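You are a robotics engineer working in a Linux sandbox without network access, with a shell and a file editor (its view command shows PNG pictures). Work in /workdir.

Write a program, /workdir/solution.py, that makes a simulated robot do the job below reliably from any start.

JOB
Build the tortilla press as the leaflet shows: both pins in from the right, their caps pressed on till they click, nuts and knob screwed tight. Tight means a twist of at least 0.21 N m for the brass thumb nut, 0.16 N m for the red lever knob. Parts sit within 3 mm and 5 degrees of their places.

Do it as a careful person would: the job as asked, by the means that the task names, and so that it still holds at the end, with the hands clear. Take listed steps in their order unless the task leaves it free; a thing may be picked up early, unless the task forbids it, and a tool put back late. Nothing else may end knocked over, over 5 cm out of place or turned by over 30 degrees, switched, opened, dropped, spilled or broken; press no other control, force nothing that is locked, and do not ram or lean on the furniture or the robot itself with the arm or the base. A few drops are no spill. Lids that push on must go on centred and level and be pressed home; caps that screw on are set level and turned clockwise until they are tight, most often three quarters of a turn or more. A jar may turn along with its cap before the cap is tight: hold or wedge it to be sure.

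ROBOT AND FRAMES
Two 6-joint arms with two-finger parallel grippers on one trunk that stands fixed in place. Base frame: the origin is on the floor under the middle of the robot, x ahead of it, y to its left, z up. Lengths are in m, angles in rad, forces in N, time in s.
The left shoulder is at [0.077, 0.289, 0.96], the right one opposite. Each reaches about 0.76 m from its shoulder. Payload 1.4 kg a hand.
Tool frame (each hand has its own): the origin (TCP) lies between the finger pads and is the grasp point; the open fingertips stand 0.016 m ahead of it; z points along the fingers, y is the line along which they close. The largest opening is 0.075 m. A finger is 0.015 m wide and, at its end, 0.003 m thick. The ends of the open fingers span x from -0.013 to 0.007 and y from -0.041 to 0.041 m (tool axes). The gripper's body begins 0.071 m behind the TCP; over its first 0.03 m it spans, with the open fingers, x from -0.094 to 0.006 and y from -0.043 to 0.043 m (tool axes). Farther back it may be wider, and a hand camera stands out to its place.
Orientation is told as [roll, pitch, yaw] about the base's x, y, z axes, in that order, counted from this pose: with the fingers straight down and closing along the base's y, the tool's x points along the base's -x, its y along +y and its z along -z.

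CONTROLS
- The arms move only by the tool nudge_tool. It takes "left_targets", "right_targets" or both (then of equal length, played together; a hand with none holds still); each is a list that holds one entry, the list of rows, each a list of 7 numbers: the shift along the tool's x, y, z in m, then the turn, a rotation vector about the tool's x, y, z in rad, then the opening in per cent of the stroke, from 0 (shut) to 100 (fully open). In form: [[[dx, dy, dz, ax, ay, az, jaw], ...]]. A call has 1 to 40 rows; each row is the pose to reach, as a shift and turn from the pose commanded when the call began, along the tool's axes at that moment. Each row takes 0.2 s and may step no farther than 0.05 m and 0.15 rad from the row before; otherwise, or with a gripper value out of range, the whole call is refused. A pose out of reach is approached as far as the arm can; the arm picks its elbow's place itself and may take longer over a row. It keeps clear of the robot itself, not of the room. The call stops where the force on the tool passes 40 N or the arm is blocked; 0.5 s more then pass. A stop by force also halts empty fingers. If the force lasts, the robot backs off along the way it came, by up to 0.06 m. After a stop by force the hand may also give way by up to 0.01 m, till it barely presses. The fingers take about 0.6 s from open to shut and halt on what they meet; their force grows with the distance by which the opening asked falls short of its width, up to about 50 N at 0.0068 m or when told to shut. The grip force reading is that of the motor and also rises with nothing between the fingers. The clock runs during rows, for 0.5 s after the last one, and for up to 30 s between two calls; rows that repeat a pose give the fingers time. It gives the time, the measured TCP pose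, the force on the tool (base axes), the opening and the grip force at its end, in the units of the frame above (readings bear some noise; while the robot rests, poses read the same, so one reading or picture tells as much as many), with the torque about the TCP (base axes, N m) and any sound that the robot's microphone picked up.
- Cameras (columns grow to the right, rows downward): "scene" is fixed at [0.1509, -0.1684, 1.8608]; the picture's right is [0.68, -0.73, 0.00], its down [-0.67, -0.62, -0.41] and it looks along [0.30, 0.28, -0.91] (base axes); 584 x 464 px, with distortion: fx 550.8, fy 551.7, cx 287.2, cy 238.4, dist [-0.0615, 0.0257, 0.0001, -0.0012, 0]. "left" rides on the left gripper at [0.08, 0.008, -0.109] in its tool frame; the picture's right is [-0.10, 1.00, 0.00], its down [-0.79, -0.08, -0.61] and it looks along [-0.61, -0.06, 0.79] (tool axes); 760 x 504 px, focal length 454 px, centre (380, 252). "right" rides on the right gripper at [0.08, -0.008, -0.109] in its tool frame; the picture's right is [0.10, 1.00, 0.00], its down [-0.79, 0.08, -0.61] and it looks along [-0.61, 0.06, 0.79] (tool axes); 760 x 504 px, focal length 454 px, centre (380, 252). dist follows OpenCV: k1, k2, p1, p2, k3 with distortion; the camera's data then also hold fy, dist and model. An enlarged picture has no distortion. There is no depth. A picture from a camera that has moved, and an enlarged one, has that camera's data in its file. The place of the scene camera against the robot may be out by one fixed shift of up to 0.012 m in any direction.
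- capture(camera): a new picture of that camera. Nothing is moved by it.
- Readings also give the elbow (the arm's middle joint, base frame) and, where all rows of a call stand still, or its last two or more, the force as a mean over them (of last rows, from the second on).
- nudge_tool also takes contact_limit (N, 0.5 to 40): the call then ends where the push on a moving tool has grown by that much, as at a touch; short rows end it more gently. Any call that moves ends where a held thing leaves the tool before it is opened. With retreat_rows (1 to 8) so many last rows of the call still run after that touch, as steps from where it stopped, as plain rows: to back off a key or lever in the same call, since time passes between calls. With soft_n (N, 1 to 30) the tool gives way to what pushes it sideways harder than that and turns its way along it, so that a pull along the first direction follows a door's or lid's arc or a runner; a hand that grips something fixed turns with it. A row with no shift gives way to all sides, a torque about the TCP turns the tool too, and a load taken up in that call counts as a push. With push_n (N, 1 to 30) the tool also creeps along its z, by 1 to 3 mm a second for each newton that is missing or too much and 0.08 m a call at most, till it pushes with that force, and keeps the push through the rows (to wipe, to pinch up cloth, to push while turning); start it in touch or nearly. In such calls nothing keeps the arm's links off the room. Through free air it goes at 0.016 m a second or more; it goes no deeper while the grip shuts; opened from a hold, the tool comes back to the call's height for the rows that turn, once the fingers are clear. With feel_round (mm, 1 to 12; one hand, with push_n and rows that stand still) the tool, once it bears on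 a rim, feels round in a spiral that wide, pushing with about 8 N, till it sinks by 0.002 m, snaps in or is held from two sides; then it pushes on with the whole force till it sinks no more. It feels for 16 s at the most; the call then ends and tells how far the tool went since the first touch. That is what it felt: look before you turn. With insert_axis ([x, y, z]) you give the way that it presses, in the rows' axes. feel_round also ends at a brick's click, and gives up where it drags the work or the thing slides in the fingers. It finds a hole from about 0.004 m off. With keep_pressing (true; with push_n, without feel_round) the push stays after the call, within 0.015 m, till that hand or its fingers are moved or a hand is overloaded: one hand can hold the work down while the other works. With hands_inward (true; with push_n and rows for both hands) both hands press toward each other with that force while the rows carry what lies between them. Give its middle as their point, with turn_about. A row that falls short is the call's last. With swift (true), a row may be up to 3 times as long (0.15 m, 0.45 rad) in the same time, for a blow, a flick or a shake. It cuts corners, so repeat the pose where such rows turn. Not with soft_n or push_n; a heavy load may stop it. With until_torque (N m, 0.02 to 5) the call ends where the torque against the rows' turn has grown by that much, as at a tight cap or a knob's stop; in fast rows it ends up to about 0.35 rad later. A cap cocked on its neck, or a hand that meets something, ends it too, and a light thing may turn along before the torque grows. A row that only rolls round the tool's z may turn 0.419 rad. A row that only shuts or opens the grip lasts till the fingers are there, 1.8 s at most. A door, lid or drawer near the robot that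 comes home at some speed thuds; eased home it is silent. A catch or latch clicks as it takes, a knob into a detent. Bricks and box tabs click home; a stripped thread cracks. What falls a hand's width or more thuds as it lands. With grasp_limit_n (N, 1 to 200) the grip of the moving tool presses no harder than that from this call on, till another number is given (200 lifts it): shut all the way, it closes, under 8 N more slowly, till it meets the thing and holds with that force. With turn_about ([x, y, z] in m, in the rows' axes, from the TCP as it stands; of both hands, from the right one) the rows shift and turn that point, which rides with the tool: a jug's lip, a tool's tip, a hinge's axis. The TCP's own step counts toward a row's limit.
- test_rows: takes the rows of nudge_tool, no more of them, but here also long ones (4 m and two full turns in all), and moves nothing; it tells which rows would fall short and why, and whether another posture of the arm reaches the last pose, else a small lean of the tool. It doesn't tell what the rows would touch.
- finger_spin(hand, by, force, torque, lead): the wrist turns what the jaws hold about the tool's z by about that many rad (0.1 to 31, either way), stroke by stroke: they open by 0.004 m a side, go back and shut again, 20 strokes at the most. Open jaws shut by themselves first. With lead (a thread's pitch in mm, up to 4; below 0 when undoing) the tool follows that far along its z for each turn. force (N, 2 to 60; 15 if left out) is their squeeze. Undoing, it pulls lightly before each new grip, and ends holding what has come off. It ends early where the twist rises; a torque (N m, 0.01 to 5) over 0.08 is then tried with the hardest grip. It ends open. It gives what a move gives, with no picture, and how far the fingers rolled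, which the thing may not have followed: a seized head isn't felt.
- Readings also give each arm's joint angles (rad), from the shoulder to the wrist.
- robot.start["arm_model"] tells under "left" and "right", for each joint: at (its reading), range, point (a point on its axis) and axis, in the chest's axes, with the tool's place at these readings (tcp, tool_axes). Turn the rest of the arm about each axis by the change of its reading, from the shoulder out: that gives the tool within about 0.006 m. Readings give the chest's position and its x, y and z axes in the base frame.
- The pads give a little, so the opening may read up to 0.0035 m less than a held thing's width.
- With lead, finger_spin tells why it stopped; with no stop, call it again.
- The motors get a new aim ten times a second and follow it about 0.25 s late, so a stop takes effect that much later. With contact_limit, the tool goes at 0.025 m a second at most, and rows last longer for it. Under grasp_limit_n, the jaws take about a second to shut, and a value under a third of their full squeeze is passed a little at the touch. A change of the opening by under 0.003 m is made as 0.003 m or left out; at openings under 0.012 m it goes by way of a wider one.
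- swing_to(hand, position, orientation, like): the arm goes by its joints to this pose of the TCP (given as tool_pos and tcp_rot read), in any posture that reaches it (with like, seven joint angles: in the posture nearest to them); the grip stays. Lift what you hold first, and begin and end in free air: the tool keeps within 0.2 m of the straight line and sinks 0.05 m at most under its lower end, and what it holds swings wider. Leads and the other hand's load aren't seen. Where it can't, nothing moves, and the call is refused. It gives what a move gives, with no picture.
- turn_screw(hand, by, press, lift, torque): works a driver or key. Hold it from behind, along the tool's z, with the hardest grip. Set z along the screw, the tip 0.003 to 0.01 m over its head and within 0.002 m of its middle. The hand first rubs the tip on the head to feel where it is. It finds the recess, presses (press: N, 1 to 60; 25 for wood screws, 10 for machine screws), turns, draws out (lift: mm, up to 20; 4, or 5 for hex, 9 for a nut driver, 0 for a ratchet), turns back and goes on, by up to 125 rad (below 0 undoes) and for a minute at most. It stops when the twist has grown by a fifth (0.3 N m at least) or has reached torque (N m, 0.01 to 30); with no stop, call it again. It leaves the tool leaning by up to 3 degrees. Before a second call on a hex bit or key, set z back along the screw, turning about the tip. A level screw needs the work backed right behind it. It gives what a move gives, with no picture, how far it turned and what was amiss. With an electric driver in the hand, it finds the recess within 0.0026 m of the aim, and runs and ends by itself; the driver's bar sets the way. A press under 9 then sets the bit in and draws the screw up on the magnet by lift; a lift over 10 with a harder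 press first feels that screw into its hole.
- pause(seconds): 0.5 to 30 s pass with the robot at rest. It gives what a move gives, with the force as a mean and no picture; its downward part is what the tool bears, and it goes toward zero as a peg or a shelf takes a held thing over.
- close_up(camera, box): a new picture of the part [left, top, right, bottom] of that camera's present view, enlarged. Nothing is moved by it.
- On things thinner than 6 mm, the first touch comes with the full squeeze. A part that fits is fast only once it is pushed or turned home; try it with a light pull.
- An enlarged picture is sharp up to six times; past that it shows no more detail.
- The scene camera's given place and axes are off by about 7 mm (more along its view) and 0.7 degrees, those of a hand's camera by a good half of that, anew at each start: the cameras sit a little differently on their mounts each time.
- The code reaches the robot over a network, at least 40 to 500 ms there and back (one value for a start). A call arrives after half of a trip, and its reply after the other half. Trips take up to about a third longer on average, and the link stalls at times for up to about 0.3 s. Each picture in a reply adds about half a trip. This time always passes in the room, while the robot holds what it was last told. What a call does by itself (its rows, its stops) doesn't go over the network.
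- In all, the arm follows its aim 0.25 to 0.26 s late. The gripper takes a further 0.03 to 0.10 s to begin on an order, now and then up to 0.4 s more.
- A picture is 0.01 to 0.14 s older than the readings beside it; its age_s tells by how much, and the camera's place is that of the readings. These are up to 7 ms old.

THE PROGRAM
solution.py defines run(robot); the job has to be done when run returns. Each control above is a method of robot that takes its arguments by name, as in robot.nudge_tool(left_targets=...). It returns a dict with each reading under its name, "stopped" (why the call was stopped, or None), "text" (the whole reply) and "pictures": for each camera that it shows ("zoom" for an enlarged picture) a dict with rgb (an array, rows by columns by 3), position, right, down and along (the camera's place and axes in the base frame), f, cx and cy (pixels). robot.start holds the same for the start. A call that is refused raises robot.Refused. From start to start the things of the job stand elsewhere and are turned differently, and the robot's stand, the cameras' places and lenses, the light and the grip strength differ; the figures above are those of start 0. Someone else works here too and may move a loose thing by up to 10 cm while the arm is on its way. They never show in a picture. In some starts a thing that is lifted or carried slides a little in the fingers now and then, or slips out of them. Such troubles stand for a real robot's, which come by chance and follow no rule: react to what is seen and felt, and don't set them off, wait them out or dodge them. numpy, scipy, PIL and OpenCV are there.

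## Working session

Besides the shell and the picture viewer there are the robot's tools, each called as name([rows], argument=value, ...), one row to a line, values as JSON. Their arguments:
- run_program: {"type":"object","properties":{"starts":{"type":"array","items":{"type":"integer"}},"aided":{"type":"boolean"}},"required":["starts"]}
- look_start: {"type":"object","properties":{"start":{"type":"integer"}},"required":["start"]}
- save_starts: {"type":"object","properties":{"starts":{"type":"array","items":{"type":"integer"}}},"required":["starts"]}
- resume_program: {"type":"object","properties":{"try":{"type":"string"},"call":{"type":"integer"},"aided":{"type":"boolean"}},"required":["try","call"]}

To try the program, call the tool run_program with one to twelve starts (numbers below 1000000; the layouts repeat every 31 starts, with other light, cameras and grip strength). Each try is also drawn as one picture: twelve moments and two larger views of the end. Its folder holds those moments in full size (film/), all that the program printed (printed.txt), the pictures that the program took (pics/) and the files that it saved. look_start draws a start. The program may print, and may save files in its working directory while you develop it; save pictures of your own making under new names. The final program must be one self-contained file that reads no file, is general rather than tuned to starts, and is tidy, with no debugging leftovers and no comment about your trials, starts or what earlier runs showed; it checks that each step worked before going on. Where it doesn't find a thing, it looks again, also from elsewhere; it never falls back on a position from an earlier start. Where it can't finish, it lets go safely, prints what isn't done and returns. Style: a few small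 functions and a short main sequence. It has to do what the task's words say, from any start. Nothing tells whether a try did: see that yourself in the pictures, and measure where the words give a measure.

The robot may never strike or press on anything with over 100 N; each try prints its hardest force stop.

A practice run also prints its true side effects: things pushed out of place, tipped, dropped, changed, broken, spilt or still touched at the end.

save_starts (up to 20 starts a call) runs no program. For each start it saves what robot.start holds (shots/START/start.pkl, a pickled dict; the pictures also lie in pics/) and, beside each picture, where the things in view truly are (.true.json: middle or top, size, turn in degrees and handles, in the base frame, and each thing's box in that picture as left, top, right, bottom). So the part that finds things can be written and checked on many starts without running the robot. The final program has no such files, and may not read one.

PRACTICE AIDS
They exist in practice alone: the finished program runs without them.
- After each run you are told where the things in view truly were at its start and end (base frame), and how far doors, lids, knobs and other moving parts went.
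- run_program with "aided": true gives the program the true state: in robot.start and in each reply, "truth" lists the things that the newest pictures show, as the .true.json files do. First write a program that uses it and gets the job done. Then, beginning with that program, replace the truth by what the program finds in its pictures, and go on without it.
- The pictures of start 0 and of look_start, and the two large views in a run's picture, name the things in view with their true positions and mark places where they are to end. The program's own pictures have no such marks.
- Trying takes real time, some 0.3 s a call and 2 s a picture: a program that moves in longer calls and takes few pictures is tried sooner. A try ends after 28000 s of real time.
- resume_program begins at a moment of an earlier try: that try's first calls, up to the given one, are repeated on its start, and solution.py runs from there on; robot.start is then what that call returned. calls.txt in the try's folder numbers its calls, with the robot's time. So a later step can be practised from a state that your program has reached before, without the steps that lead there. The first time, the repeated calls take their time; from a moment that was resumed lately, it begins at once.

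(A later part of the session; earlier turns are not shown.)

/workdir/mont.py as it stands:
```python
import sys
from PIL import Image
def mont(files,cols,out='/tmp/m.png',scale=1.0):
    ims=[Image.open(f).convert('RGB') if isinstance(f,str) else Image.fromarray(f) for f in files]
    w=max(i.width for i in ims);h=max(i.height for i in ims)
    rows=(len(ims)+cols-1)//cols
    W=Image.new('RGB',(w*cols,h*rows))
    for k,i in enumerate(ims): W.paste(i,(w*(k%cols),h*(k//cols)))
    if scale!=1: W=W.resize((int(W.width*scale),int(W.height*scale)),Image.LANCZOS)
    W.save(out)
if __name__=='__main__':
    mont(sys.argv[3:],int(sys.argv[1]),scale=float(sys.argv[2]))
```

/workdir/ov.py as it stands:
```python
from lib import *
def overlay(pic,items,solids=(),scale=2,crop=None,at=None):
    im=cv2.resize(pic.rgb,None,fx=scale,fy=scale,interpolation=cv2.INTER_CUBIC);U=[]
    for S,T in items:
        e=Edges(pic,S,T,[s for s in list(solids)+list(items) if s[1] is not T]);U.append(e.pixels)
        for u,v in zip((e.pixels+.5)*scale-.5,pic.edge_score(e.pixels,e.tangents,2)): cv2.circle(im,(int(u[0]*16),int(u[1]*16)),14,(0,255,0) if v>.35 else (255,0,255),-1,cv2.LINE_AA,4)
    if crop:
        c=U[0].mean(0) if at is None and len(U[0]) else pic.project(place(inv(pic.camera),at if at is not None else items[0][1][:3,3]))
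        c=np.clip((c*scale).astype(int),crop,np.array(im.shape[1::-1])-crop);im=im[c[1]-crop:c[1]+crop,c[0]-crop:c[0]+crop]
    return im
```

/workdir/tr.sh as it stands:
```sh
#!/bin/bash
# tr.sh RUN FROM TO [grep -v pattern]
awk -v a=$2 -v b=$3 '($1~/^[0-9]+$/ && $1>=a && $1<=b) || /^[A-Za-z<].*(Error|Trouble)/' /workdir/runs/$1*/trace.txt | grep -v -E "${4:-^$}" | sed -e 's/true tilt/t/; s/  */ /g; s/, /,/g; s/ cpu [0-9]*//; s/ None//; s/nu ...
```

```bash
cd /workdir; W=200 ./tr.sh 033_start25 1105 1200 'see . (base|plate|block|fork|first|second|long|short)'
```

```text
1105 2830.4 < inspect True
1105 2830.4 < verify offset [-0.4 0.3 -0.2] turn [-0.1 -0.0 -0.0]
1105 2830.4 < do_step offset [-0.4 0.3 -0.2] turn [-0.1 -0.0 -0.0]
1105 2830.4 == checkpoint do_step
1105 2830.4 > do_step seat of knob
1105 2830.4 > screw_on seat of knob
1105 2830.4 > place_part seat of knob
1105 2830.4 > fetch knob
1105 2830.4 > locate knob
1105 2830.4 > inspect knob
1105 2830.4 > park left
1106 2838.7 . l 35 w33.6 g0.1 F[-0.1,0.14,-0.77] T[0.01,-0.02,-0.03] 
1107 2843.7 . r 19 w34.6 g0.0 F[0.18,0.09,0.7] T[0.03,0.02,0.02] 
1108 2843.7 > recheck right knob
1108 2843.7 < recheck False
1108 2843.7 see r knob n89 sh0.72 m0.62 [ 0.2 -5.1 -2.7] [-0.9 -1.0 0.0] 
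1108 2843.7 > park left
1109 2853.3 . r 34 w34.6 g0.0 F[-0.05,0.19,0.4] T[-0.01,0.01,0.0] 
1110 2853.3 > recheck right knob
1110 2853.3 < recheck False
1110 2853.3 see r knob n105 sh0.73 m0.67 [-0.0 -0.2 1.1] [-0.9 1.7 0.0] 
1110 2853.3 < inspect True
1110 2853.3 < locate
1110 2853.3 > make_room knob [,,]
1110 2853.3 > plan_fetch knob [station(left),station(right)]
1110 2853.3 < plan_fetch [[[station(right),station(right)],]]
1110 2853.3 < make_room [[[station(right),station(right)],]]
1110 2853.3 > pick_up knob station(right)
1110 2853.3 > take_hold right knob
1110 2853.3 > park left
1111 2862.7 . r 38 w49.7 g0.1 F[0.3,0.05,0.08] T[-0.01,-0.02,0.01] 
1112 2862.7 see r knob n100 sh0.73 m0.69 [-0.4 0.4 0.6] [-0.1 0.6 0.0] 
1113 2864.4 . r 3 w49.7 g0.1 F[-0.1,0.1,-0.3] T[0.02,0.01,-0.01] 
1114 2865.5 . r 2 w49.7 g0.0 F[-1.4,0.1,-0.5] T[-0.02,0.02,0.01] 
1114 2865.5 settled 0.8
1115 2865.5 see r knob n88 sh0.74 m0.68 [0.9 0.3 0.9] [0.1 0.4 0.0] 
1116 2867.0 . r 2 w49.7 g0.1 F[0.1,-0.3,0.3] T[0.02,0.02,-0.04] 
1116 2867.0 settled 0.8
1117 2868.5 . r 4 w31.9 g57.9 F[-0.52,-0.31,1.53] T[0.0,-0.05,-0.02] 
1118 2869.8 . r 3 w31.9 g58.3 F[-0.3,-1.2,-1.3] T[-0.04,0.01,0.0] 
1119 2871.3 . r 4 w31.9 g57.5 F[0.1,0.3,-0.4] T[0.0,0.01,0.0] 
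1119 2871.3 < fetch station(right)
1119 2871.3 > carry station(right)
1120 2871.3 see r knob n101 sh0.60 m0.59 [ 0.5 0.8 -1.2] [ 1.8 -0.2 -0.0] 
1121 2880.7 . r 40 w31.9 g58.0 F[-1.2,-1.2,-0.2] T[-0.04,0.03,0.0] 
1122 2881.6 . r 1 w31.9 g57.9 F[-0.93,-1.0,0.22] T[-0.01,0.0,-0.01] 
1122 2881.6 < carry
1122 2881.6 > peck right seat of knob
1122 2881.6 > align right seat of knob 2
1123 2881.6 see r lever n109 sh0.66 m0.49 [-0.8 -0.2 -0.7] [-0.2 0.1 0.1] 
1123 2881.6 see r knob n62 sh0.69 m0.61 [2.4 0.2 0.1] [ 0.4 -2.8 -0.0] 
1123 2881.6 > watch right seat of knob
1124 2888.3 . l 21 w33.6 g0.0 F[-0.04,0.06,0.59] T[0.0,0.01,0.01] 
1125 2888.3 see l lever n172 sh0.70 m0.62 [-0.9 0.1 -0.0] [ 0.1 -0.1 -0.1] 
1125 2888.3 NOT l knob n69 sh0.45 m0.25 [0.9 0.1 0.8] [ 0.1 -1.3 -0.0] 
1125 2888.3 < watch [lever] offset [ 3.4 2.0 28.6] turn [ 0.4 -2.5 -0.0]
1126 2889.9 . r 2 w31.9 g58.1 F[-0.8,-1.4,-0.7] T[0.03,0.01,0.03] 
1127 2891.0 . r 2 w31.9 g57.5 F[0.7,0.3,0.1] T[0.0,-0.02,0.03] 
1127 2891.0 settled 0.7
1127 2891.0 > watch right seat of knob
1128 2898.5 . l 28 w33.6 g0.0 F[1.29,-0.21,0.47] T[0.01,0.03,-0.05] 
1129 2898.5 see l lever n126 sh0.79 m0.66 [-0.4 0.3 -0.3] [ 0.1 -0.1 -0.2] 
1129 2898.5 NOT l knob n47 sh0.51 m0.28 [-0.8 -0.4 1.1] [-0.1 2.4 0.0] 
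1129 2898.5 < watch offset [ 0.2 0.4 13.6] turn [-0.1 0.2 -0.0]
1130 2900.2 . r 2 w31.9 g58.2 F[0.5,2.1,-0.1] T[0.0,-0.02,-0.01] 
1131 2901.3 . r 2 w31.9 g57.7 F[-0.6,-0.2,-1.0] T[0.02,-0.01,-0.03] 
1131 2901.3 settled 0.7
1131 2901.3 > watch right seat of knob
1132 2911.1 . l 40 w33.6 g0.1 F[0.6,0.5,-0.2] T[0.03,-0.02,-0.02] 
1133 2912.2 . l 2 w33.6 g0.1 F[0.32,0.0,0.06] T[0.03,0.0,-0.01] 
1134 2912.2 see l lever n152 sh0.75 m0.64 [ 0.1 0.0 -0.9] [ 0.4 -0.0 -0.1] 
1134 2912.2 NOT l knob n31 sh0.49 m0.16 [ 2.2 -0.5 1.9] [ 0.1 -0.8 0.0] 
1134 2912.2 < watch [base,plate,block,lever] offset [ 1.0 -0.0 15.2] turn [-0.1 0.1 0.1]
1135 2913.8 . r 2 w31.9 g58.3 F[-1.0,-0.4,-0.4] T[-0.01,0.02,-0.01] 
1136 2915.0 . r 2 w31.9 g58.2 F[1.3,0.4,0.0] T[0.0,-0.01,-0.02] 
1137 2916.0 . r 2 w31.9 g57.6 F[1.3,0.9,-0.3] T[-0.01,0.0,-0.02] 
1137 2916.0 settled 1.0
1137 2916.0 > watch right seat of knob
1138 2920.3 . l 12 w33.6 g0.1 F[-0.78,-0.53,-0.21] T[0.02,0.01,0.01] 
1139 2920.3 see l lever n159 sh0.74 m0.60 [ 0.0 -0.0 -0.6] [ 0.2 -0.0 -0.0] 
1139 2920.3 NOT l knob n35 sh0.49 m0.18 [-0.8 0.4 -0.7] [-0.0 0.7 -0.0] 
1139 2920.3 < watch [base,plate,block,lever] offset [ 0.1 -0.3 13.9] turn [-0.2 0.0 0.0]
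1140 2921.9 . r 2 w31.9 g58.2 F[1.2,1.2,-0.9] T[-0.01,0.0,0.0] 
1140 2921.9 settled 0.7
1140 2921.9 < align offset [ 0.1 -0.3 14.0] turn [-0.2 0.0 0.0]
1141 2923.0 . r 2 w31.9 g58.5 F[0.4,0.0,0.3] T[-0.01,-0.01,0.0] 
1142 2924.1 . r 2 w31.9 g58.1 F[1.3,0.6,0.3] T[-0.04,0.04,-0.02] 
1143 2925.2 . r 2 w31.9 g57.8 F[1.0,0.2,0.0] T[-0.03,-0.02,-0.02] 
1144 2926.3 . r 2 w31.9 g57.9 F[-0.5,-0.5,0.0] T[0.0,-0.01,0.0] 
1144 2926.3 settled 0.6
1144 2926.3 > drive right seat of knob
1145 2927.4 . r 2 w31.9 g57.9 F[-1.3,-1.0,0.7] T[0.0,0.06,-0.01] 
1146 2928.4 . r 2 w31.9 g58.2 F[0.3,0.1,0.2] T[-0.03,0.01,0.0] 
1147 2929.6 . r 2 w31.9 g57.8 F[1.2,0.6,1.6] T[-0.01,0.05,-0.02] 
1148 2930.7 . r 2 w31.9 g58.3 F[-0.3,0.1,1.8] T[0.0,0.04,0.02] 
1149 2931.7 . r 2 w31.9 g58.3 F[-0.3,0.8,3.2] T[-0.03,0.04,0.0] 
1149 2931.7 < drive False offset [1.6 0.0 5.5] turn [-0.3 -1.0 0.1]
1150 2931.7 see r lever n104 sh0.74 m0.53 [ 0.7 -0.3 0.1] [-0.2 0.1 -0.3] 
1150 2931.7 see r knob n62 sh0.70 m0.62 [0.4 0.1 0.3] [ 0.1 -0.3 -0.0] 
1151 2933.5 . r 3 w31.9 g57.9 F[2.2,1.8,0.4] T[-0.01,0.03,-0.02] 
1151 2933.5 > align right seat of knob 1
1152 2933.5 see r lever n128 sh0.67 m0.52 [1.4 0.1 0.6] [-0.2 -0.2 -0.1] 
1152 2933.5 see r knob n62 sh0.70 m0.63 [-0.4 -0.0 -0.0] [ 0.2 0.1 -0.0] 
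1152 2933.5 > watch right seat of knob
1153 2939.8 . l 20 w33.6 g0.1 F[0.56,0.27,0.69] T[-0.01,0.01,0.01] 
1154 2939.8 see l lever n184 sh0.67 m0.58 [-0.4 0.6 -1.2] [-0.0 -0.3 -0.2] 
1154 2939.8 NOT l knob n60 sh0.43 m0.17 [-1.0 -0.2 0.0] [ 0.1 -1.2 -0.0] 
1154 2939.8 < watch [base,plate,lever] offset [-1.4 0.6 11.1] turn [-0.0 0.2 0.3]
1155 2941.4 . r 2 w31.9 g57.9 F[1.3,0.6,-0.6] T[0.01,0.02,0.01] 
1155 2941.4 settled 0.8
1155 2941.4 > watch right seat of knob
1156 2945.9 . l 13 w33.6 g0.1 F[1.15,0.62,-0.09] T[-0.01,0.0,0.0] 
1157 2945.9 see l lever n207 sh0.77 m0.61 [-0.1 -0.2 -0.7] [ 0.1 -0.1 -0.1] 
1157 2945.9 NOT l knob n48 sh0.51 m0.26 [-1.0 -0.1 -1.1] [ 0.1 -1.1 -0.0] 
1157 2945.9 < watch [base,plate,block,lever] offset [-0.0 0.7 14.7] turn [-0.1 -0.1 0.3]
1158 2947.6 . r 2 w31.9 g57.8 F[1.0,0.8,-0.1] T[0.0,-0.01,0.01] 
1158 2947.6 settled 0.9
1158 2947.6 > watch right seat of knob
1159 2951.4 . l 10 w33.6 g0.1 F[-0.59,-0.43,0.17] T[0.03,0.03,0.02] 
1160 2951.4 see l lever n184 sh0.75 m0.64 [-0.1 -0.0 -0.5] [ 0.0 -0.1 -0.1] 
1160 2951.4 NOT l knob n55 sh0.47 m0.18 [ 0.0 0.2 -1.5] [ 0.1 -0.8 -0.0] 
1160 2951.4 < watch [base,plate,block,lever] offset [-0.0 0.6 14.9] turn [-0.1 -0.1 0.3]
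1161 2953.0 . r 2 w31.9 g57.6 F[0.1,0.4,-0.8] T[0.01,0.01,0.01] 
1161 2953.0 settled 0.9
1161 2953.0 < align offset [-0.0 0.6 14.9] turn [-0.1 -0.1 0.3]
1162 2954.1 . r 2 w31.9 g58.3 F[0.4,0.3,0.0] T[-0.02,0.0,-0.01] 
1162 2954.1 settled 0.7
1162 2954.1 > drive right seat of knob
1163 2955.2 . r 2 w31.9 g58.2 F[0.2,0.0,0.2] T[-0.01,0.02,-0.04] 
1164 2956.3 . r 2 w31.9 g57.9 F[-0.5,0.4,0.5] T[-0.02,0.04,0.02] 
1165 2957.5 . r 2 w31.9 g58.0 F[-0.3,1.2,1.1] T[0.02,0.02,0.01] 
1166 2958.6 . r 2 w31.9 g58.3 F[-0.7,-0.3,-0.2] T[-0.03,0.01,0.0] 
1167 2959.7 . r 2 w31.9 g57.9 F[0.4,-0.3,0.5] T[0.01,0.01,-0.01] 
1168 2960.8 . r 2 w31.9 g58.2 F[-0.4,-0.4,1.5] T[-0.02,0.02,-0.02] 
1169 2961.8 . r 2 w31.9 g57.6 F[0.6,0.4,2.5] T[0.04,0.01,-0.03] 
1170 2963.0 . r 2 w31.9 g58.0 F[-2.2,-0.6,2.3] T[0.06,0.0,-0.01] 
1171 2964.0 . r 2 w31.9 g57.9 F[-1.4,-1.3,4.3] T[0.07,-0.05,-0.03] 
1171 2964.0 < drive True offset [ 2.0 -0.3 1.3] turn [-0.1 -0.7 0.2]
1172 2964.0 see r lever n108 sh0.73 m0.51 [ 1.0 -0.1 -0.3] [-0.0 0.1 -0.0] 
1172 2964.0 see r knob n62 sh0.70 m0.63 [-0.2 -0.0 0.2] [ 0.2 0.4 -0.0] 
1172 2964.0 > drive right seat of knob
1173 2965.6 . r 2 w31.9 g58.2 F[0.6,1.1,1.1] T[0.0,0.02,-0.01] 
1174 2966.7 . r 2 w31.9 g58.1 F[0.4,1.4,2.1] T[-0.02,0.01,0.01] 
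1175 2967.8 . r 2 w31.9 g58.2 F[0.2,0.4,3.0] T[0.01,-0.02,0.04] 
1176 2968.9 . r 2 w31.9 g58.4 F[0.1,0.6,4.5] T[0.03,-0.01,-0.01] 
1176 2968.9 < drive True offset [2.6 0.3 2.4] turn [-0.1 -1.5 0.4]
1176 2968.9 < peck offset [2.6 0.3 2.4] turn [-0.1 -1.5 0.4]
1176 2968.9 > let_go right lever
1177 2970.0 . r 2 w31.9 g58.6 F[0.7,0.0,1.9] T[-0.05,0.03,0.0] 
1178 2971.5 . r 4 w49.9 g0.0 F[1.38,1.19,-0.57] T[-0.01,0.02,0.0] 
1179 2973.2 . r 5 w49.9 g0.1 F[1.6,0.5,-0.3] T[-0.03,-0.02,0.02] heard: thud
1179 2973.2 < place_part offset [3.1 0.3 2.4] turn [-0.1 -2.1 0.8]
1179 2973.2 > regrasp seat of knob [left,right]
1179 2973.2 > make_room knob []
1179 2973.2 < make_room [[[station(left)],]]
1179 2973.2 > take_hold left knob
1179 2973.2 > park right
1180 2983.6 . r 34 w49.9 g0.0 F[0.56,-0.17,-0.26] T[0.01,-0.01,-0.03] 
1181 2989.9 . l 27 w49.7 g0.0 F[0.23,-0.39,0.48] T[-0.01,0.02,0.0] 
1182 2989.9 see l lever n62 sh0.73 m0.59 [0.2 1.3 0.4] [ 0.3 -0.1 0.3] 
1182 2989.9 NOT l knob n103 sh0.51 m0.24 [-1.4 -2.7 7.1] [-1.8 1.0 0.0] 
1182 2989.9 < take_hold TROUBLE the knob is not where it was
1182 2989.9 < regrasp TROUBLE the knob is not where it was
1182 2989.9 < screw_on TROUBLE the knob is not where it was
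1182 2989.9 PRINT knob: the knob is not where it was 
1182 2989.9 == checkpoint trouble
1182 2989.9 > free_hands seat of knob
1182 2989.9 > let_go left lever
1183 2991.6 . l 2 w49.7 g0.1 F[0.5,-1.0,0.1] T[0.0,0.01,0.02] 
1184 2993.1 . l 4 w49.7 g0.0 F[0.55,-0.6,0.15] T[0.01,0.04,-0.01] 
1185 2994.8 . l 5 w49.7 g0.2 F[0.4,0.4,-0.6] T[-0.01,-0.01,-0.01] 
1185 2994.8 < free_hands offset [3.1 0.3 8.9] turn [-0.1 -2.1 -0.0]
1185 2994.8 > locate base
1185 2994.8 > inspect base
1185 2994.8 > park right
1186 3003.0 . l 34 w49.7 g0.0 F[-0.35,-0.61,-0.2] T[0.01,0.04,0.02] 
1187 3003.0 > park right
1188 3011.2 . l 31 w49.7 g0.1 F[-0.53,-0.07,0.01] T[0.02,-0.04,0.01] 
1189 3011.2 < inspect True
1189 3011.2 > locate knob
1189 3011.2 > inspect knob
1189 3011.2 > park right
1190 3016.2 . l 17 w49.7 g0.1 F[-0.05,0.3,-0.67] T[-0.01,-0.02,0.0] 
1191 3016.2 see l lever n158 sh0.75 m0.68 [ 0.3 -0.5 1.3] [0.1 0.3 0.6] 
1191 3016.2 NOT l knob n96 sh0.46 m0.11 [-0.7 0.8 -7.5] [-1.5 -1.4 -0.0] 
1191 3016.2 > park right
1192 3023.5 . l 28 w49.7 g0.0 F[0.42,-0.24,0.34] T[0.0,0.03,-0.02] 
1193 3023.5 see l lever n155 sh0.77 m0.67 [ 1.0 0.8 -0.7] [ 0.6 -0.2 0.3] 
1193 3023.5 NOT l knob n106 sh0.43 m0.09 [ 0.3 -1.2 3.7] [ 0.6 -0.3 -0.0] 
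1193 3023.5 > park right
1194 3030.8 . l 28 w49.7 g0.1 F[-0.89,0.15,0.18] T[0.01,0.0,0.03] 
1195 3030.8 see l lever n116 sh0.72 m0.65 [ 0.6 -0.1 0.6] [0.0 0.1 0.4] 
1195 3030.8 NOT l knob n107 sh0.39 m0.07 [0.6 0.3 0.3] [-0.2 -0.4 -0.0] 
1195 3030.8 > park right
1196 3037.6 . l 26 w49.7 g0.0 F[-1.2,1.13,-0.46] T[-0.04,0.01,-0.01] 
1197 3037.6 see l lever n138 sh0.76 m0.71 [ 0.5 0.4 -0.5] [ 0.2 -0.1 0.2] 
1197 3037.6 NOT l knob n106 sh0.45 m0.17 [-0.0 2.0 -2.2] [-0.8 -0.7 0.0] 
1197 3037.6 > park right
1198 3046.2 . l 34 w49.7 g0.0 F[0.61,0.22,0.12] T[0.01,0.01,0.01] 
1199 3046.2 see l lever n207 sh0.79 m0.73 [ 0.7 -0.6 1.0] [-0.1 0.2 0.3] 
1199 3046.2 NOT l knob n100 sh0.46 m0.16 [ 3.3 -2.2 -5.8] [-2.5 -2.0 0.0] 
1199 3046.2 < inspect False
1199 3046.2 > inspect knob
1199 3046.2 > park right
1200 3049.1 . l 6 w49.7 g0.1 F[0.56,0.03,-0.15] T[-0.01,0.03,0.01] 
```

```bash
cd /workdir; cat show.py; python show.py 033_start25 1108:knob 1110:knob 1115:knob 1125:knob 1129:knob 1154:knob
```

```text
"""show.py RUN n[:crop] ... : overlays of tracked parts on the pictures of these calls -> /tmp/m.png"""
from ov import *
from mont import mont
import sys,pickle
run=glob.glob('/workdir/runs/'+sys.argv[1]+'*')[0];looks=pickle.load(open(run+'/looks.pkl','rb'));K=dict(PARTS);ims=[]
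for a in sys.argv[2:]:
    n,_,name=a.partition(':');raw=n.endswith('r');n=int(n.rstrip('r'));L=[l for l in looks if l['n']==n];l=L[-1]
    pic=Picture(dict(rgb=cv2.imread(f'{run}/p{n}.jpg')[...,::-1].copy(),f=l['f'],cx=l['c'][0],cy=l['c'][1]),l['camera'])
    names=list(dict.fromkeys(x['name'] for x in L[::-1]));items=[] if raw else [(K[m].shape,l['all'][m]) for m in names]
    name=name.replace('_',' ')
    at=place(l['all'][name],K[name].lead) if name else None
    im=overlay(pic,items,hand_solids(l['tool'],l['width'])[1:],2 if name else 1,250 if name else None,at)
    im=np.ascontiguousarray(im);cv2.putText(im,str(n),(5,20),0,.7,(255,255,0),2);ims.append(im)
mont(ims,min(len(ims),3 if ims[0].shape[1]<600 else 2))
```

View /tmp/m.png

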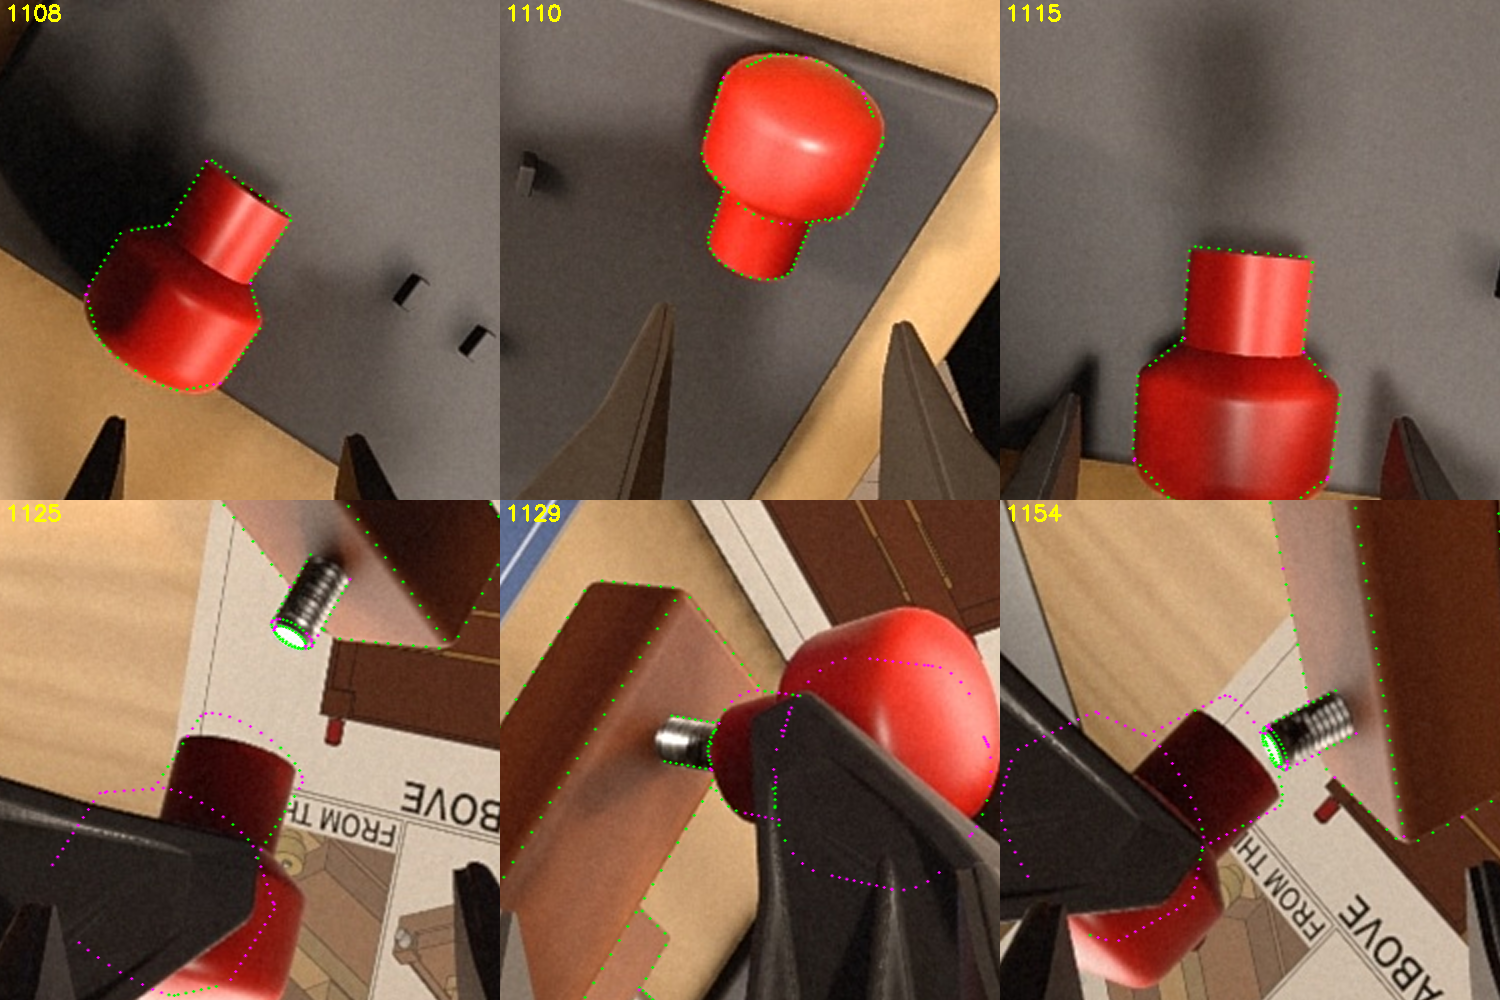

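```bash
cd /workdir; python show.py 033_start25 1120:knob 1123:knob 1152:knob 1134:knob 1139:knob 1157:knob; cp /tmp/m.png /tmp/m1.png; python show.py 033_start16 1312:knob 1314:knob 1320:knob 1325:knob
```

```text
(no output)
```

View /tmp/m1.png

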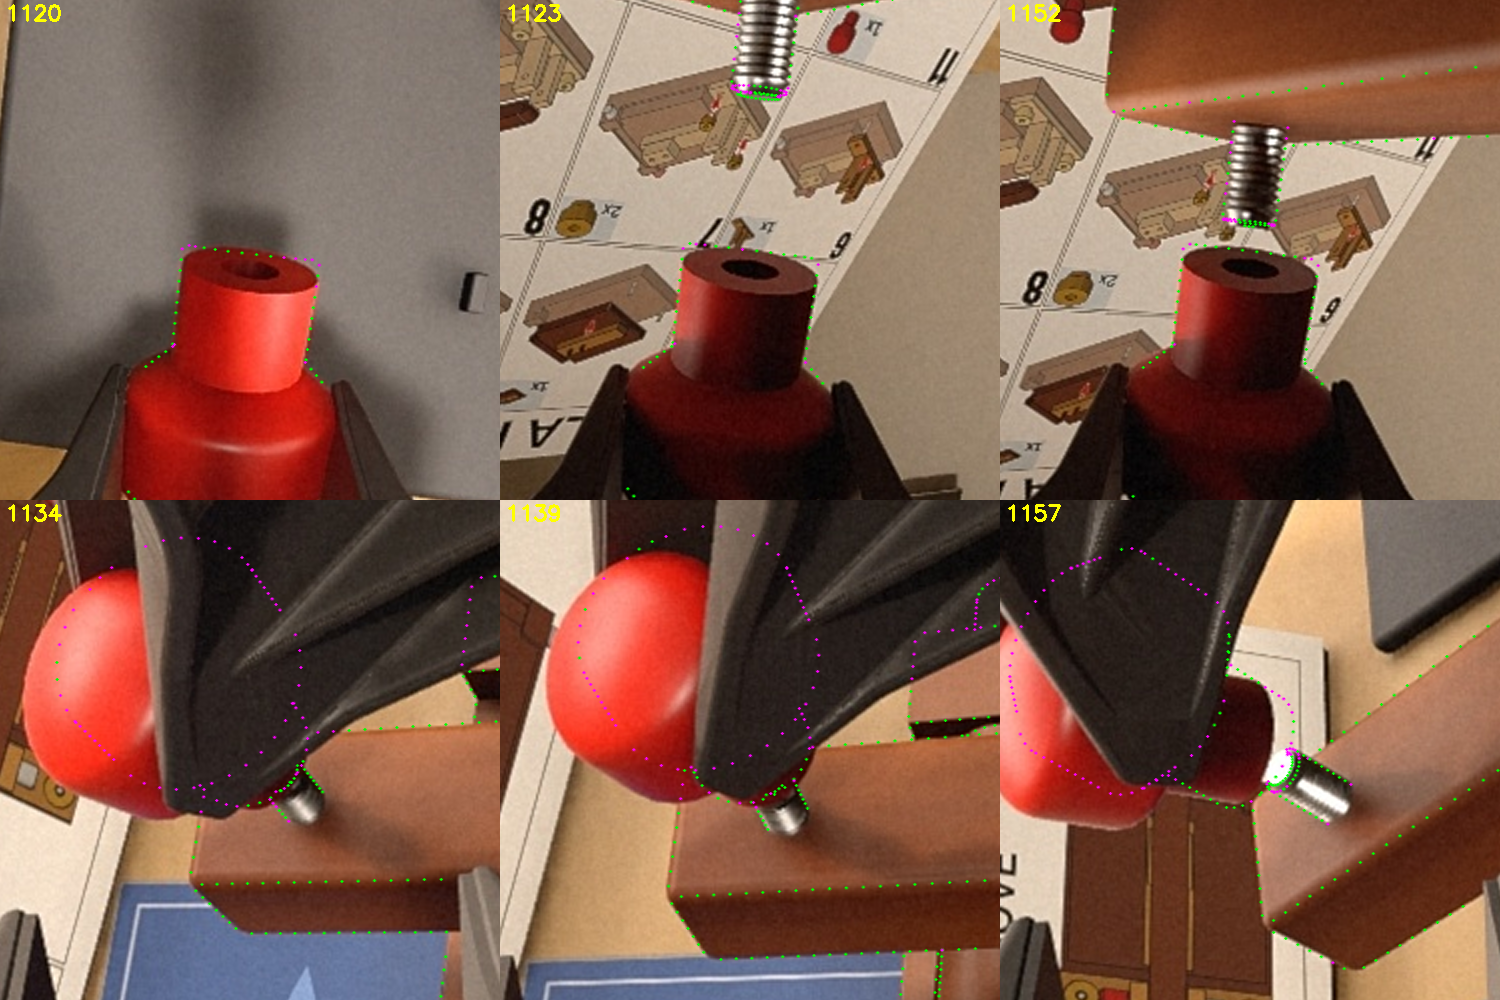

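View /tmp/m.png

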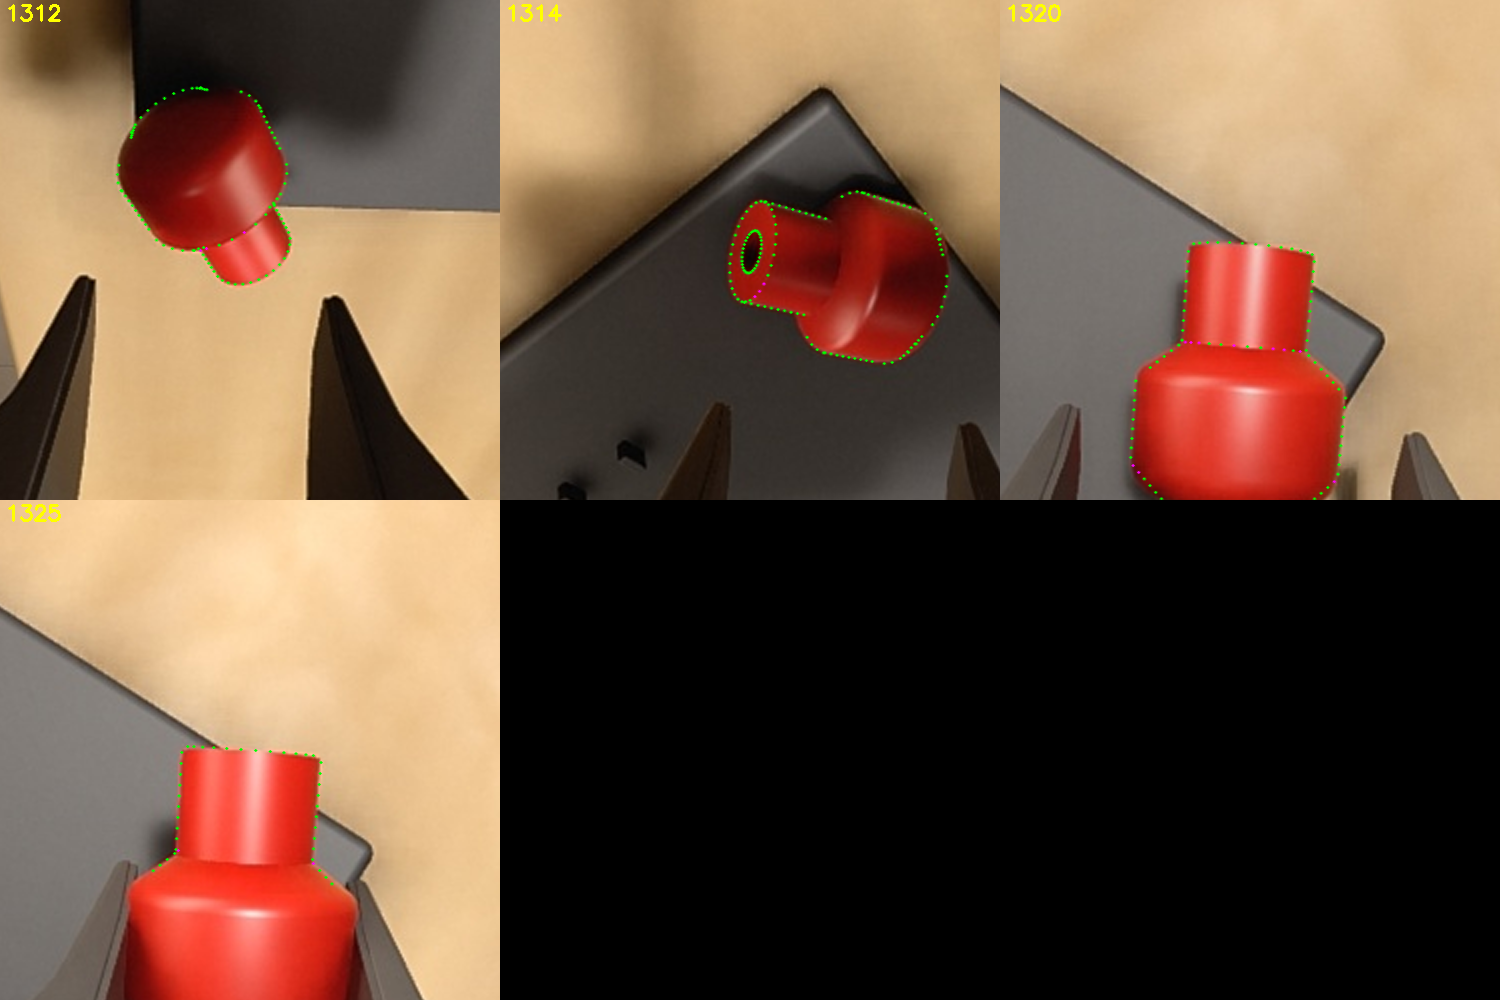

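```bash
cd /workdir; grep -H "left the tool\|thud" runs/0{29,30,33}_*/trace.txt | sed 's/runs.//; s/.trace.txt//; s/  */ /g; s/the commanded pose.*measured one//; s/F\[.*T\[[^]]*\]//' | cut -c1-170; echo; for r in runs/033*; do grep -H "PRINT" $r/trace.txt | grep -v "not found\|calls" | sed 's/runs.033_//; s/.trace.txt//; s/  */ /g'; done
```

```text
029_start32:1254 2344.0 . nudge l 6 w0.0 g37.4  STOP stopped in row 5 (left hand): the held thing left the tool; 
029_start32:1315 2468.6 . nudge l 2 w0.0 g41.2  STOP stopped in row 2 (left hand): the held thing left the tool; 
029_start32:1347 2531.0 . nudge l 4 w0.0 g41.0  STOP stopped in row 4 (left hand): the held thing left the tool; 
029_start32:1381 2604.4 . nudge l 4 w0.0 g39.2  STOP stopped in row 3 (left hand): the held thing left the tool; 
029_start39: 56 176.4 . nudge l 4 w0.0 g12.9  STOP stopped in row 4 (left hand): the held thing left the tool; 
029_start39: 430 1061.4 . nudge l 29 w0.0 g40.5  STOP stopped in row 23 (left hand): the held thing left the tool; 
029_start42: 311 661.8 . nudge l 5 w74.8 g0.0  heard: thud, thud
029_start44: 356 800.5 . nudge l 40 w0.0 g35.2  STOP stopped in row 6 (left hand): the held thing left the tool; 
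030_start65: 36 123.1 . nudge l 22 w0.0 g41.4  STOP stopped in row 6 (left hand): the held thing left the tool; 
030_start65: 121 328.8 . nudge r 21 w0.0 g37.2  STOP stopped in row 5 (right hand): the held thing left the tool; 
033_start16:1326 3298.7 . nudge r 40 w0.0 g43.3  STOP stopped in row 16 (right hand): the held thing left the tool; 
033_start17: 34 124.2 . nudge l 4 w0.0 g0.0  STOP stopped in row 4 (left hand): the held thing left the tool; 
033_start17: 441 1105.5 . nudge l 34 w0.0 g36.2  STOP stopped in row 6 (left hand): the held thing left the tool; 
033_start22:1169 2952.0 . nudge r 25 w0.0 g38.1  STOP stopped in row 23 (right hand): the held thing left the tool; 
033_start25: 35 114.6 . nudge l 4 w0.0 g40.7  STOP stopped in row 4 (left hand): the held thing left the tool; 
033_start25:1179 2973.2 . nudge r 5 w49.9 g0.1  heard: thud

start16: 207 425.6 PRINT long pin: the long pin is not home 
start16: 233 505.8 PRINT long pin: the long pin is not home 
start16: 261 586.0 PRINT long pin: the long pin is not home 
start16: 851 2121.9 PRINT second nut: the fingers have lost the second nut 
start16: 938 2439.3 PRINT second nut: the fingers have lost the second nut 
start16: 998 2623.1 PRINT second nut: the fingers have lost the second nut 
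start16:1326 3298.7 PRINT knob: the right arm was stopped 
start16:1728 4623.7 PRINT Stopped: the knob could not be fitted. Not done: knob 
start17: 34 124.2 PRINT plate: the left arm was stopped 
start17: 441 1105.5 PRINT first nut: the left arm was stopped 
start18: 724 1885.8 PRINT second nut: the right hand is held up by something 
start18: 747 1979.0 PRINT second nut: the second nut is not where it was 
start18: 915 2571.1 PRINT second nut: the fingers have lost the second nut 
start21: 206 439.3 PRINT long pin: the long pin is not home 
start22: 114 289.5 PRINT long pin: the right hand is held up by something 
start22:1169 2952.0 PRINT knob: the right arm was stopped 
start23: 95 229.8 PRINT plate: the plate is not home 
start23: 724 1731.1 PRINT second nut: no grasp brings the second nut to its place 
start23:1002 2604.1 PRINT lever: the lever is not where it was 
start24: 222 500.0 PRINT long pin: the long pin is not home 
start25: 35 114.6 PRINT plate: the left arm was stopped 
start25: 968 2528.5 PRINT second cap: the fingers missed the second cap 
start25:1182 2989.9 PRINT knob: the knob is not where it was 
start25:1751 5086.4 PRINT Stopped: the knob could not be fitted. Not done: knob 
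start26: 221 478.0 PRINT long pin: the long pin is not home 
start26: 310 783.6 PRINT first cap: the second cap could not be brought to another place 
start26:2186 4859.2 PRINT second nut: there is no room to turn the second nut 
start27: 899 2379.6 PRINT lever: the lever is not home 
```

```bash
cd /workdir; ls runs/033_start17/film runs/033_start17/pics | head -30; cat runs/033_start17/printed.txt; cat sum.sh; for r in 16 17 18 19 20 21 22 23 24 25 26 27; do echo "== $r"; awk '/> do_step/{if(s)print name": n="n" last: "s; name=$0; sub(/.*seat of /,"",name); s="";n=0;delete a} /< stroke/{n++; a[n]=$5; s=""; for(i=(n>9?n-9:1);i<=n;i++) s=s" "sprintf("%.2f",a[i])} END{if(s)print name": n="n" last: "s}' runs/033_start$r/trace.txt; done
```

```text
runs/033_start17/film:
00_0s.png
01_106s.png
02_190s.png
03_395s.png
04_771s.png
05_1060s.png
06_1466s.png
07_1811s.png
08_2477s.png
09_3392s.png
10_3765s.png
11_4196s.png

runs/033_start17/pics:
000_left.json
000_left.png
000_right.json
000_right.png
000_scene.json
000_scene.png
007_left.json
007_left.png
010_left.json
010_left.png
013_left.json
013_left.png
015_left.json
015_left.png
018_left.json
plate: the left arm was stopped
first nut: the left arm was stopped
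calls 1410 time 4195.9 cpu 331
#!/bin/bash
# sum.sh RUN : short summary of a traced run
grep -E "PRINT|checkpoint|> do_step|< (stroke|drive|verify)|< recheck True|Error|heard|REFUSED|STOP|out of reach|> put_down" /workdir/runs/$1*/trace.txt | grep -v "checkpoint do_step" | sed 's/  */ /g; s/cpu [0-9]*//; s/\[ /[/g; s/offset //; s/ None//; s/seat of //' | sed -e 's/< stroke \([^ ]*\) \[[^]]* \([^ ]*\)\].*/S \1 \2/' | cut -c1-${W:-140} | awk '{ if ($3=="S") {printf "%.2f ",$4; s=1} else {if (s) print ""; s=0; print} }'
== 16
first nut: n=83 last:  0.05 0.08 0.37 0.36 0.35 0.36 0.38 0.47 0.37 0.41
second nut: n=88 last:  0.29 0.30 0.39 0.40 0.38 0.40 0.34 0.35 0.30 0.31
== 17
first nut: n=86 last:  0.09 0.12 0.20 0.23 0.27 0.96 -0.06 -0.00 0.36 0.55
second nut: n=71 last:  0.03 -0.02 0.21 0.32 0.38 0.37 0.44 0.21 0.25 0.48
knob: n=74 last:  0.16 0.16 0.19 0.20 0.26 0.30 0.07 0.14 0.47 0.71
== 18
first nut: n=73 last:  0.03 0.06 0.17 0.15 0.23 0.23 0.42 0.34 0.33 0.44
second nut: n=83 last:  0.13 0.11 0.09 -0.07 0.08 0.32 0.31 0.33 0.30 0.40
knob: n=65 last:  0.03 0.02 0.06 0.15 0.26 0.28 0.28 0.32 0.43 0.39
== 19
first nut: n=78 last:  0.16 0.16 0.21 0.24 0.31 0.42 -0.02 -0.03 0.23 0.43
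second nut: n=76 last:  0.23 0.21 0.18 0.09 0.04 -0.03 0.07 0.25 0.33 0.42
knob: n=70 last:  0.03 0.09 0.13 0.24 0.25 0.27 0.27 0.39 0.27 0.45
== 20
first nut: n=100 last:  0.07 0.07 0.06 0.15 0.22 0.24 0.38 0.26 0.38 0.41
second nut: n=89 last:  0.22 0.19 0.15 0.14 0.01 -0.04 0.64 0.34 0.37 0.42
knob: n=59 last:  0.05 0.08 0.18 0.24 0.27 0.24 0.28 0.47 0.26 0.41
== 21
first nut: n=100 last:  0.06 0.07 0.17 0.13 0.17 0.26 0.30 0.38 0.23 0.38
second nut: n=46 last:  0.02 0.04 0.03 0.06 0.06 0.30 0.37 0.45 0.34 0.58
knob: n=61 last:  0.21 0.28 0.17 0.25 0.30 0.26 0.28 0.68 0.18 0.43
== 22
first nut: n=82 last:  -0.01 -0.02 0.09 0.30 0.27 0.27 0.36 0.49 0.33 0.39
second nut: n=74 last:  0.43 0.18 0.01 0.12 -0.06 0.19 0.30 0.26 0.34 0.39
knob: n=70 last:  -0.01 0.04 0.06 0.25 0.23 0.33 0.32 0.31 0.50 0.46
== 23
first nut: n=88 last:  0.26 0.43 0.24 0.21 0.19 0.09 0.19 -0.03 0.31 0.38
second nut: n=86 last:  0.28 0.34 0.45 0.25 0.13 0.11 -0.08 0.04 0.27 0.41
knob: n=55 last:  0.07 0.05 0.02 0.10 0.20 0.24 0.25 0.42 0.23 0.77
== 24
first nut: n=95 last:  0.26 0.26 0.22 0.07 0.03 -0.01 0.01 0.37 0.37 0.45
second nut: n=76 last:  0.04 0.02 0.01 0.06 0.04 0.09 0.43 -0.12 0.06 0.47
knob: n=64 last:  0.02 0.07 0.23 0.25 0.27 0.31 0.27 0.36 0.30 0.56
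== 25
first nut: n=91 last:  0.28 0.33 0.27 0.27 0.25 0.16 -0.02 -0.05 0.11 0.66
second nut: n=69 last:  0.05 0.28 0.35 0.38 -0.01 -0.04 -0.18 0.25 0.21 0.41
== 26
first nut: n=92 last:  0.04 0.03 0.02 0.04 0.13 0.40 0.27 0.34 0.36 0.42
second nut: n=384 last:  0.03 0.16 0.10 0.16 0.03 -0.02 0.11 0.40 0.33 0.42
knob: n=61 last:  0.04 0.09 0.20 0.22 0.32 0.25 0.27 0.32 0.46 0.42
== 27
first nut: n=88 last:  0.28 0.39 0.20 0.25 0.14 0.03 -0.00 0.21 0.30 0.41
second nut: n=71 last:  0.37 0.44 0.26 0.17 0.02 0.00 -0.04 0.14 0.32 0.38
knob: n=56 last:  0.21 0.23 0.18 0.20 0.22 0.30 0.27 0.64 0.20 0.37
```

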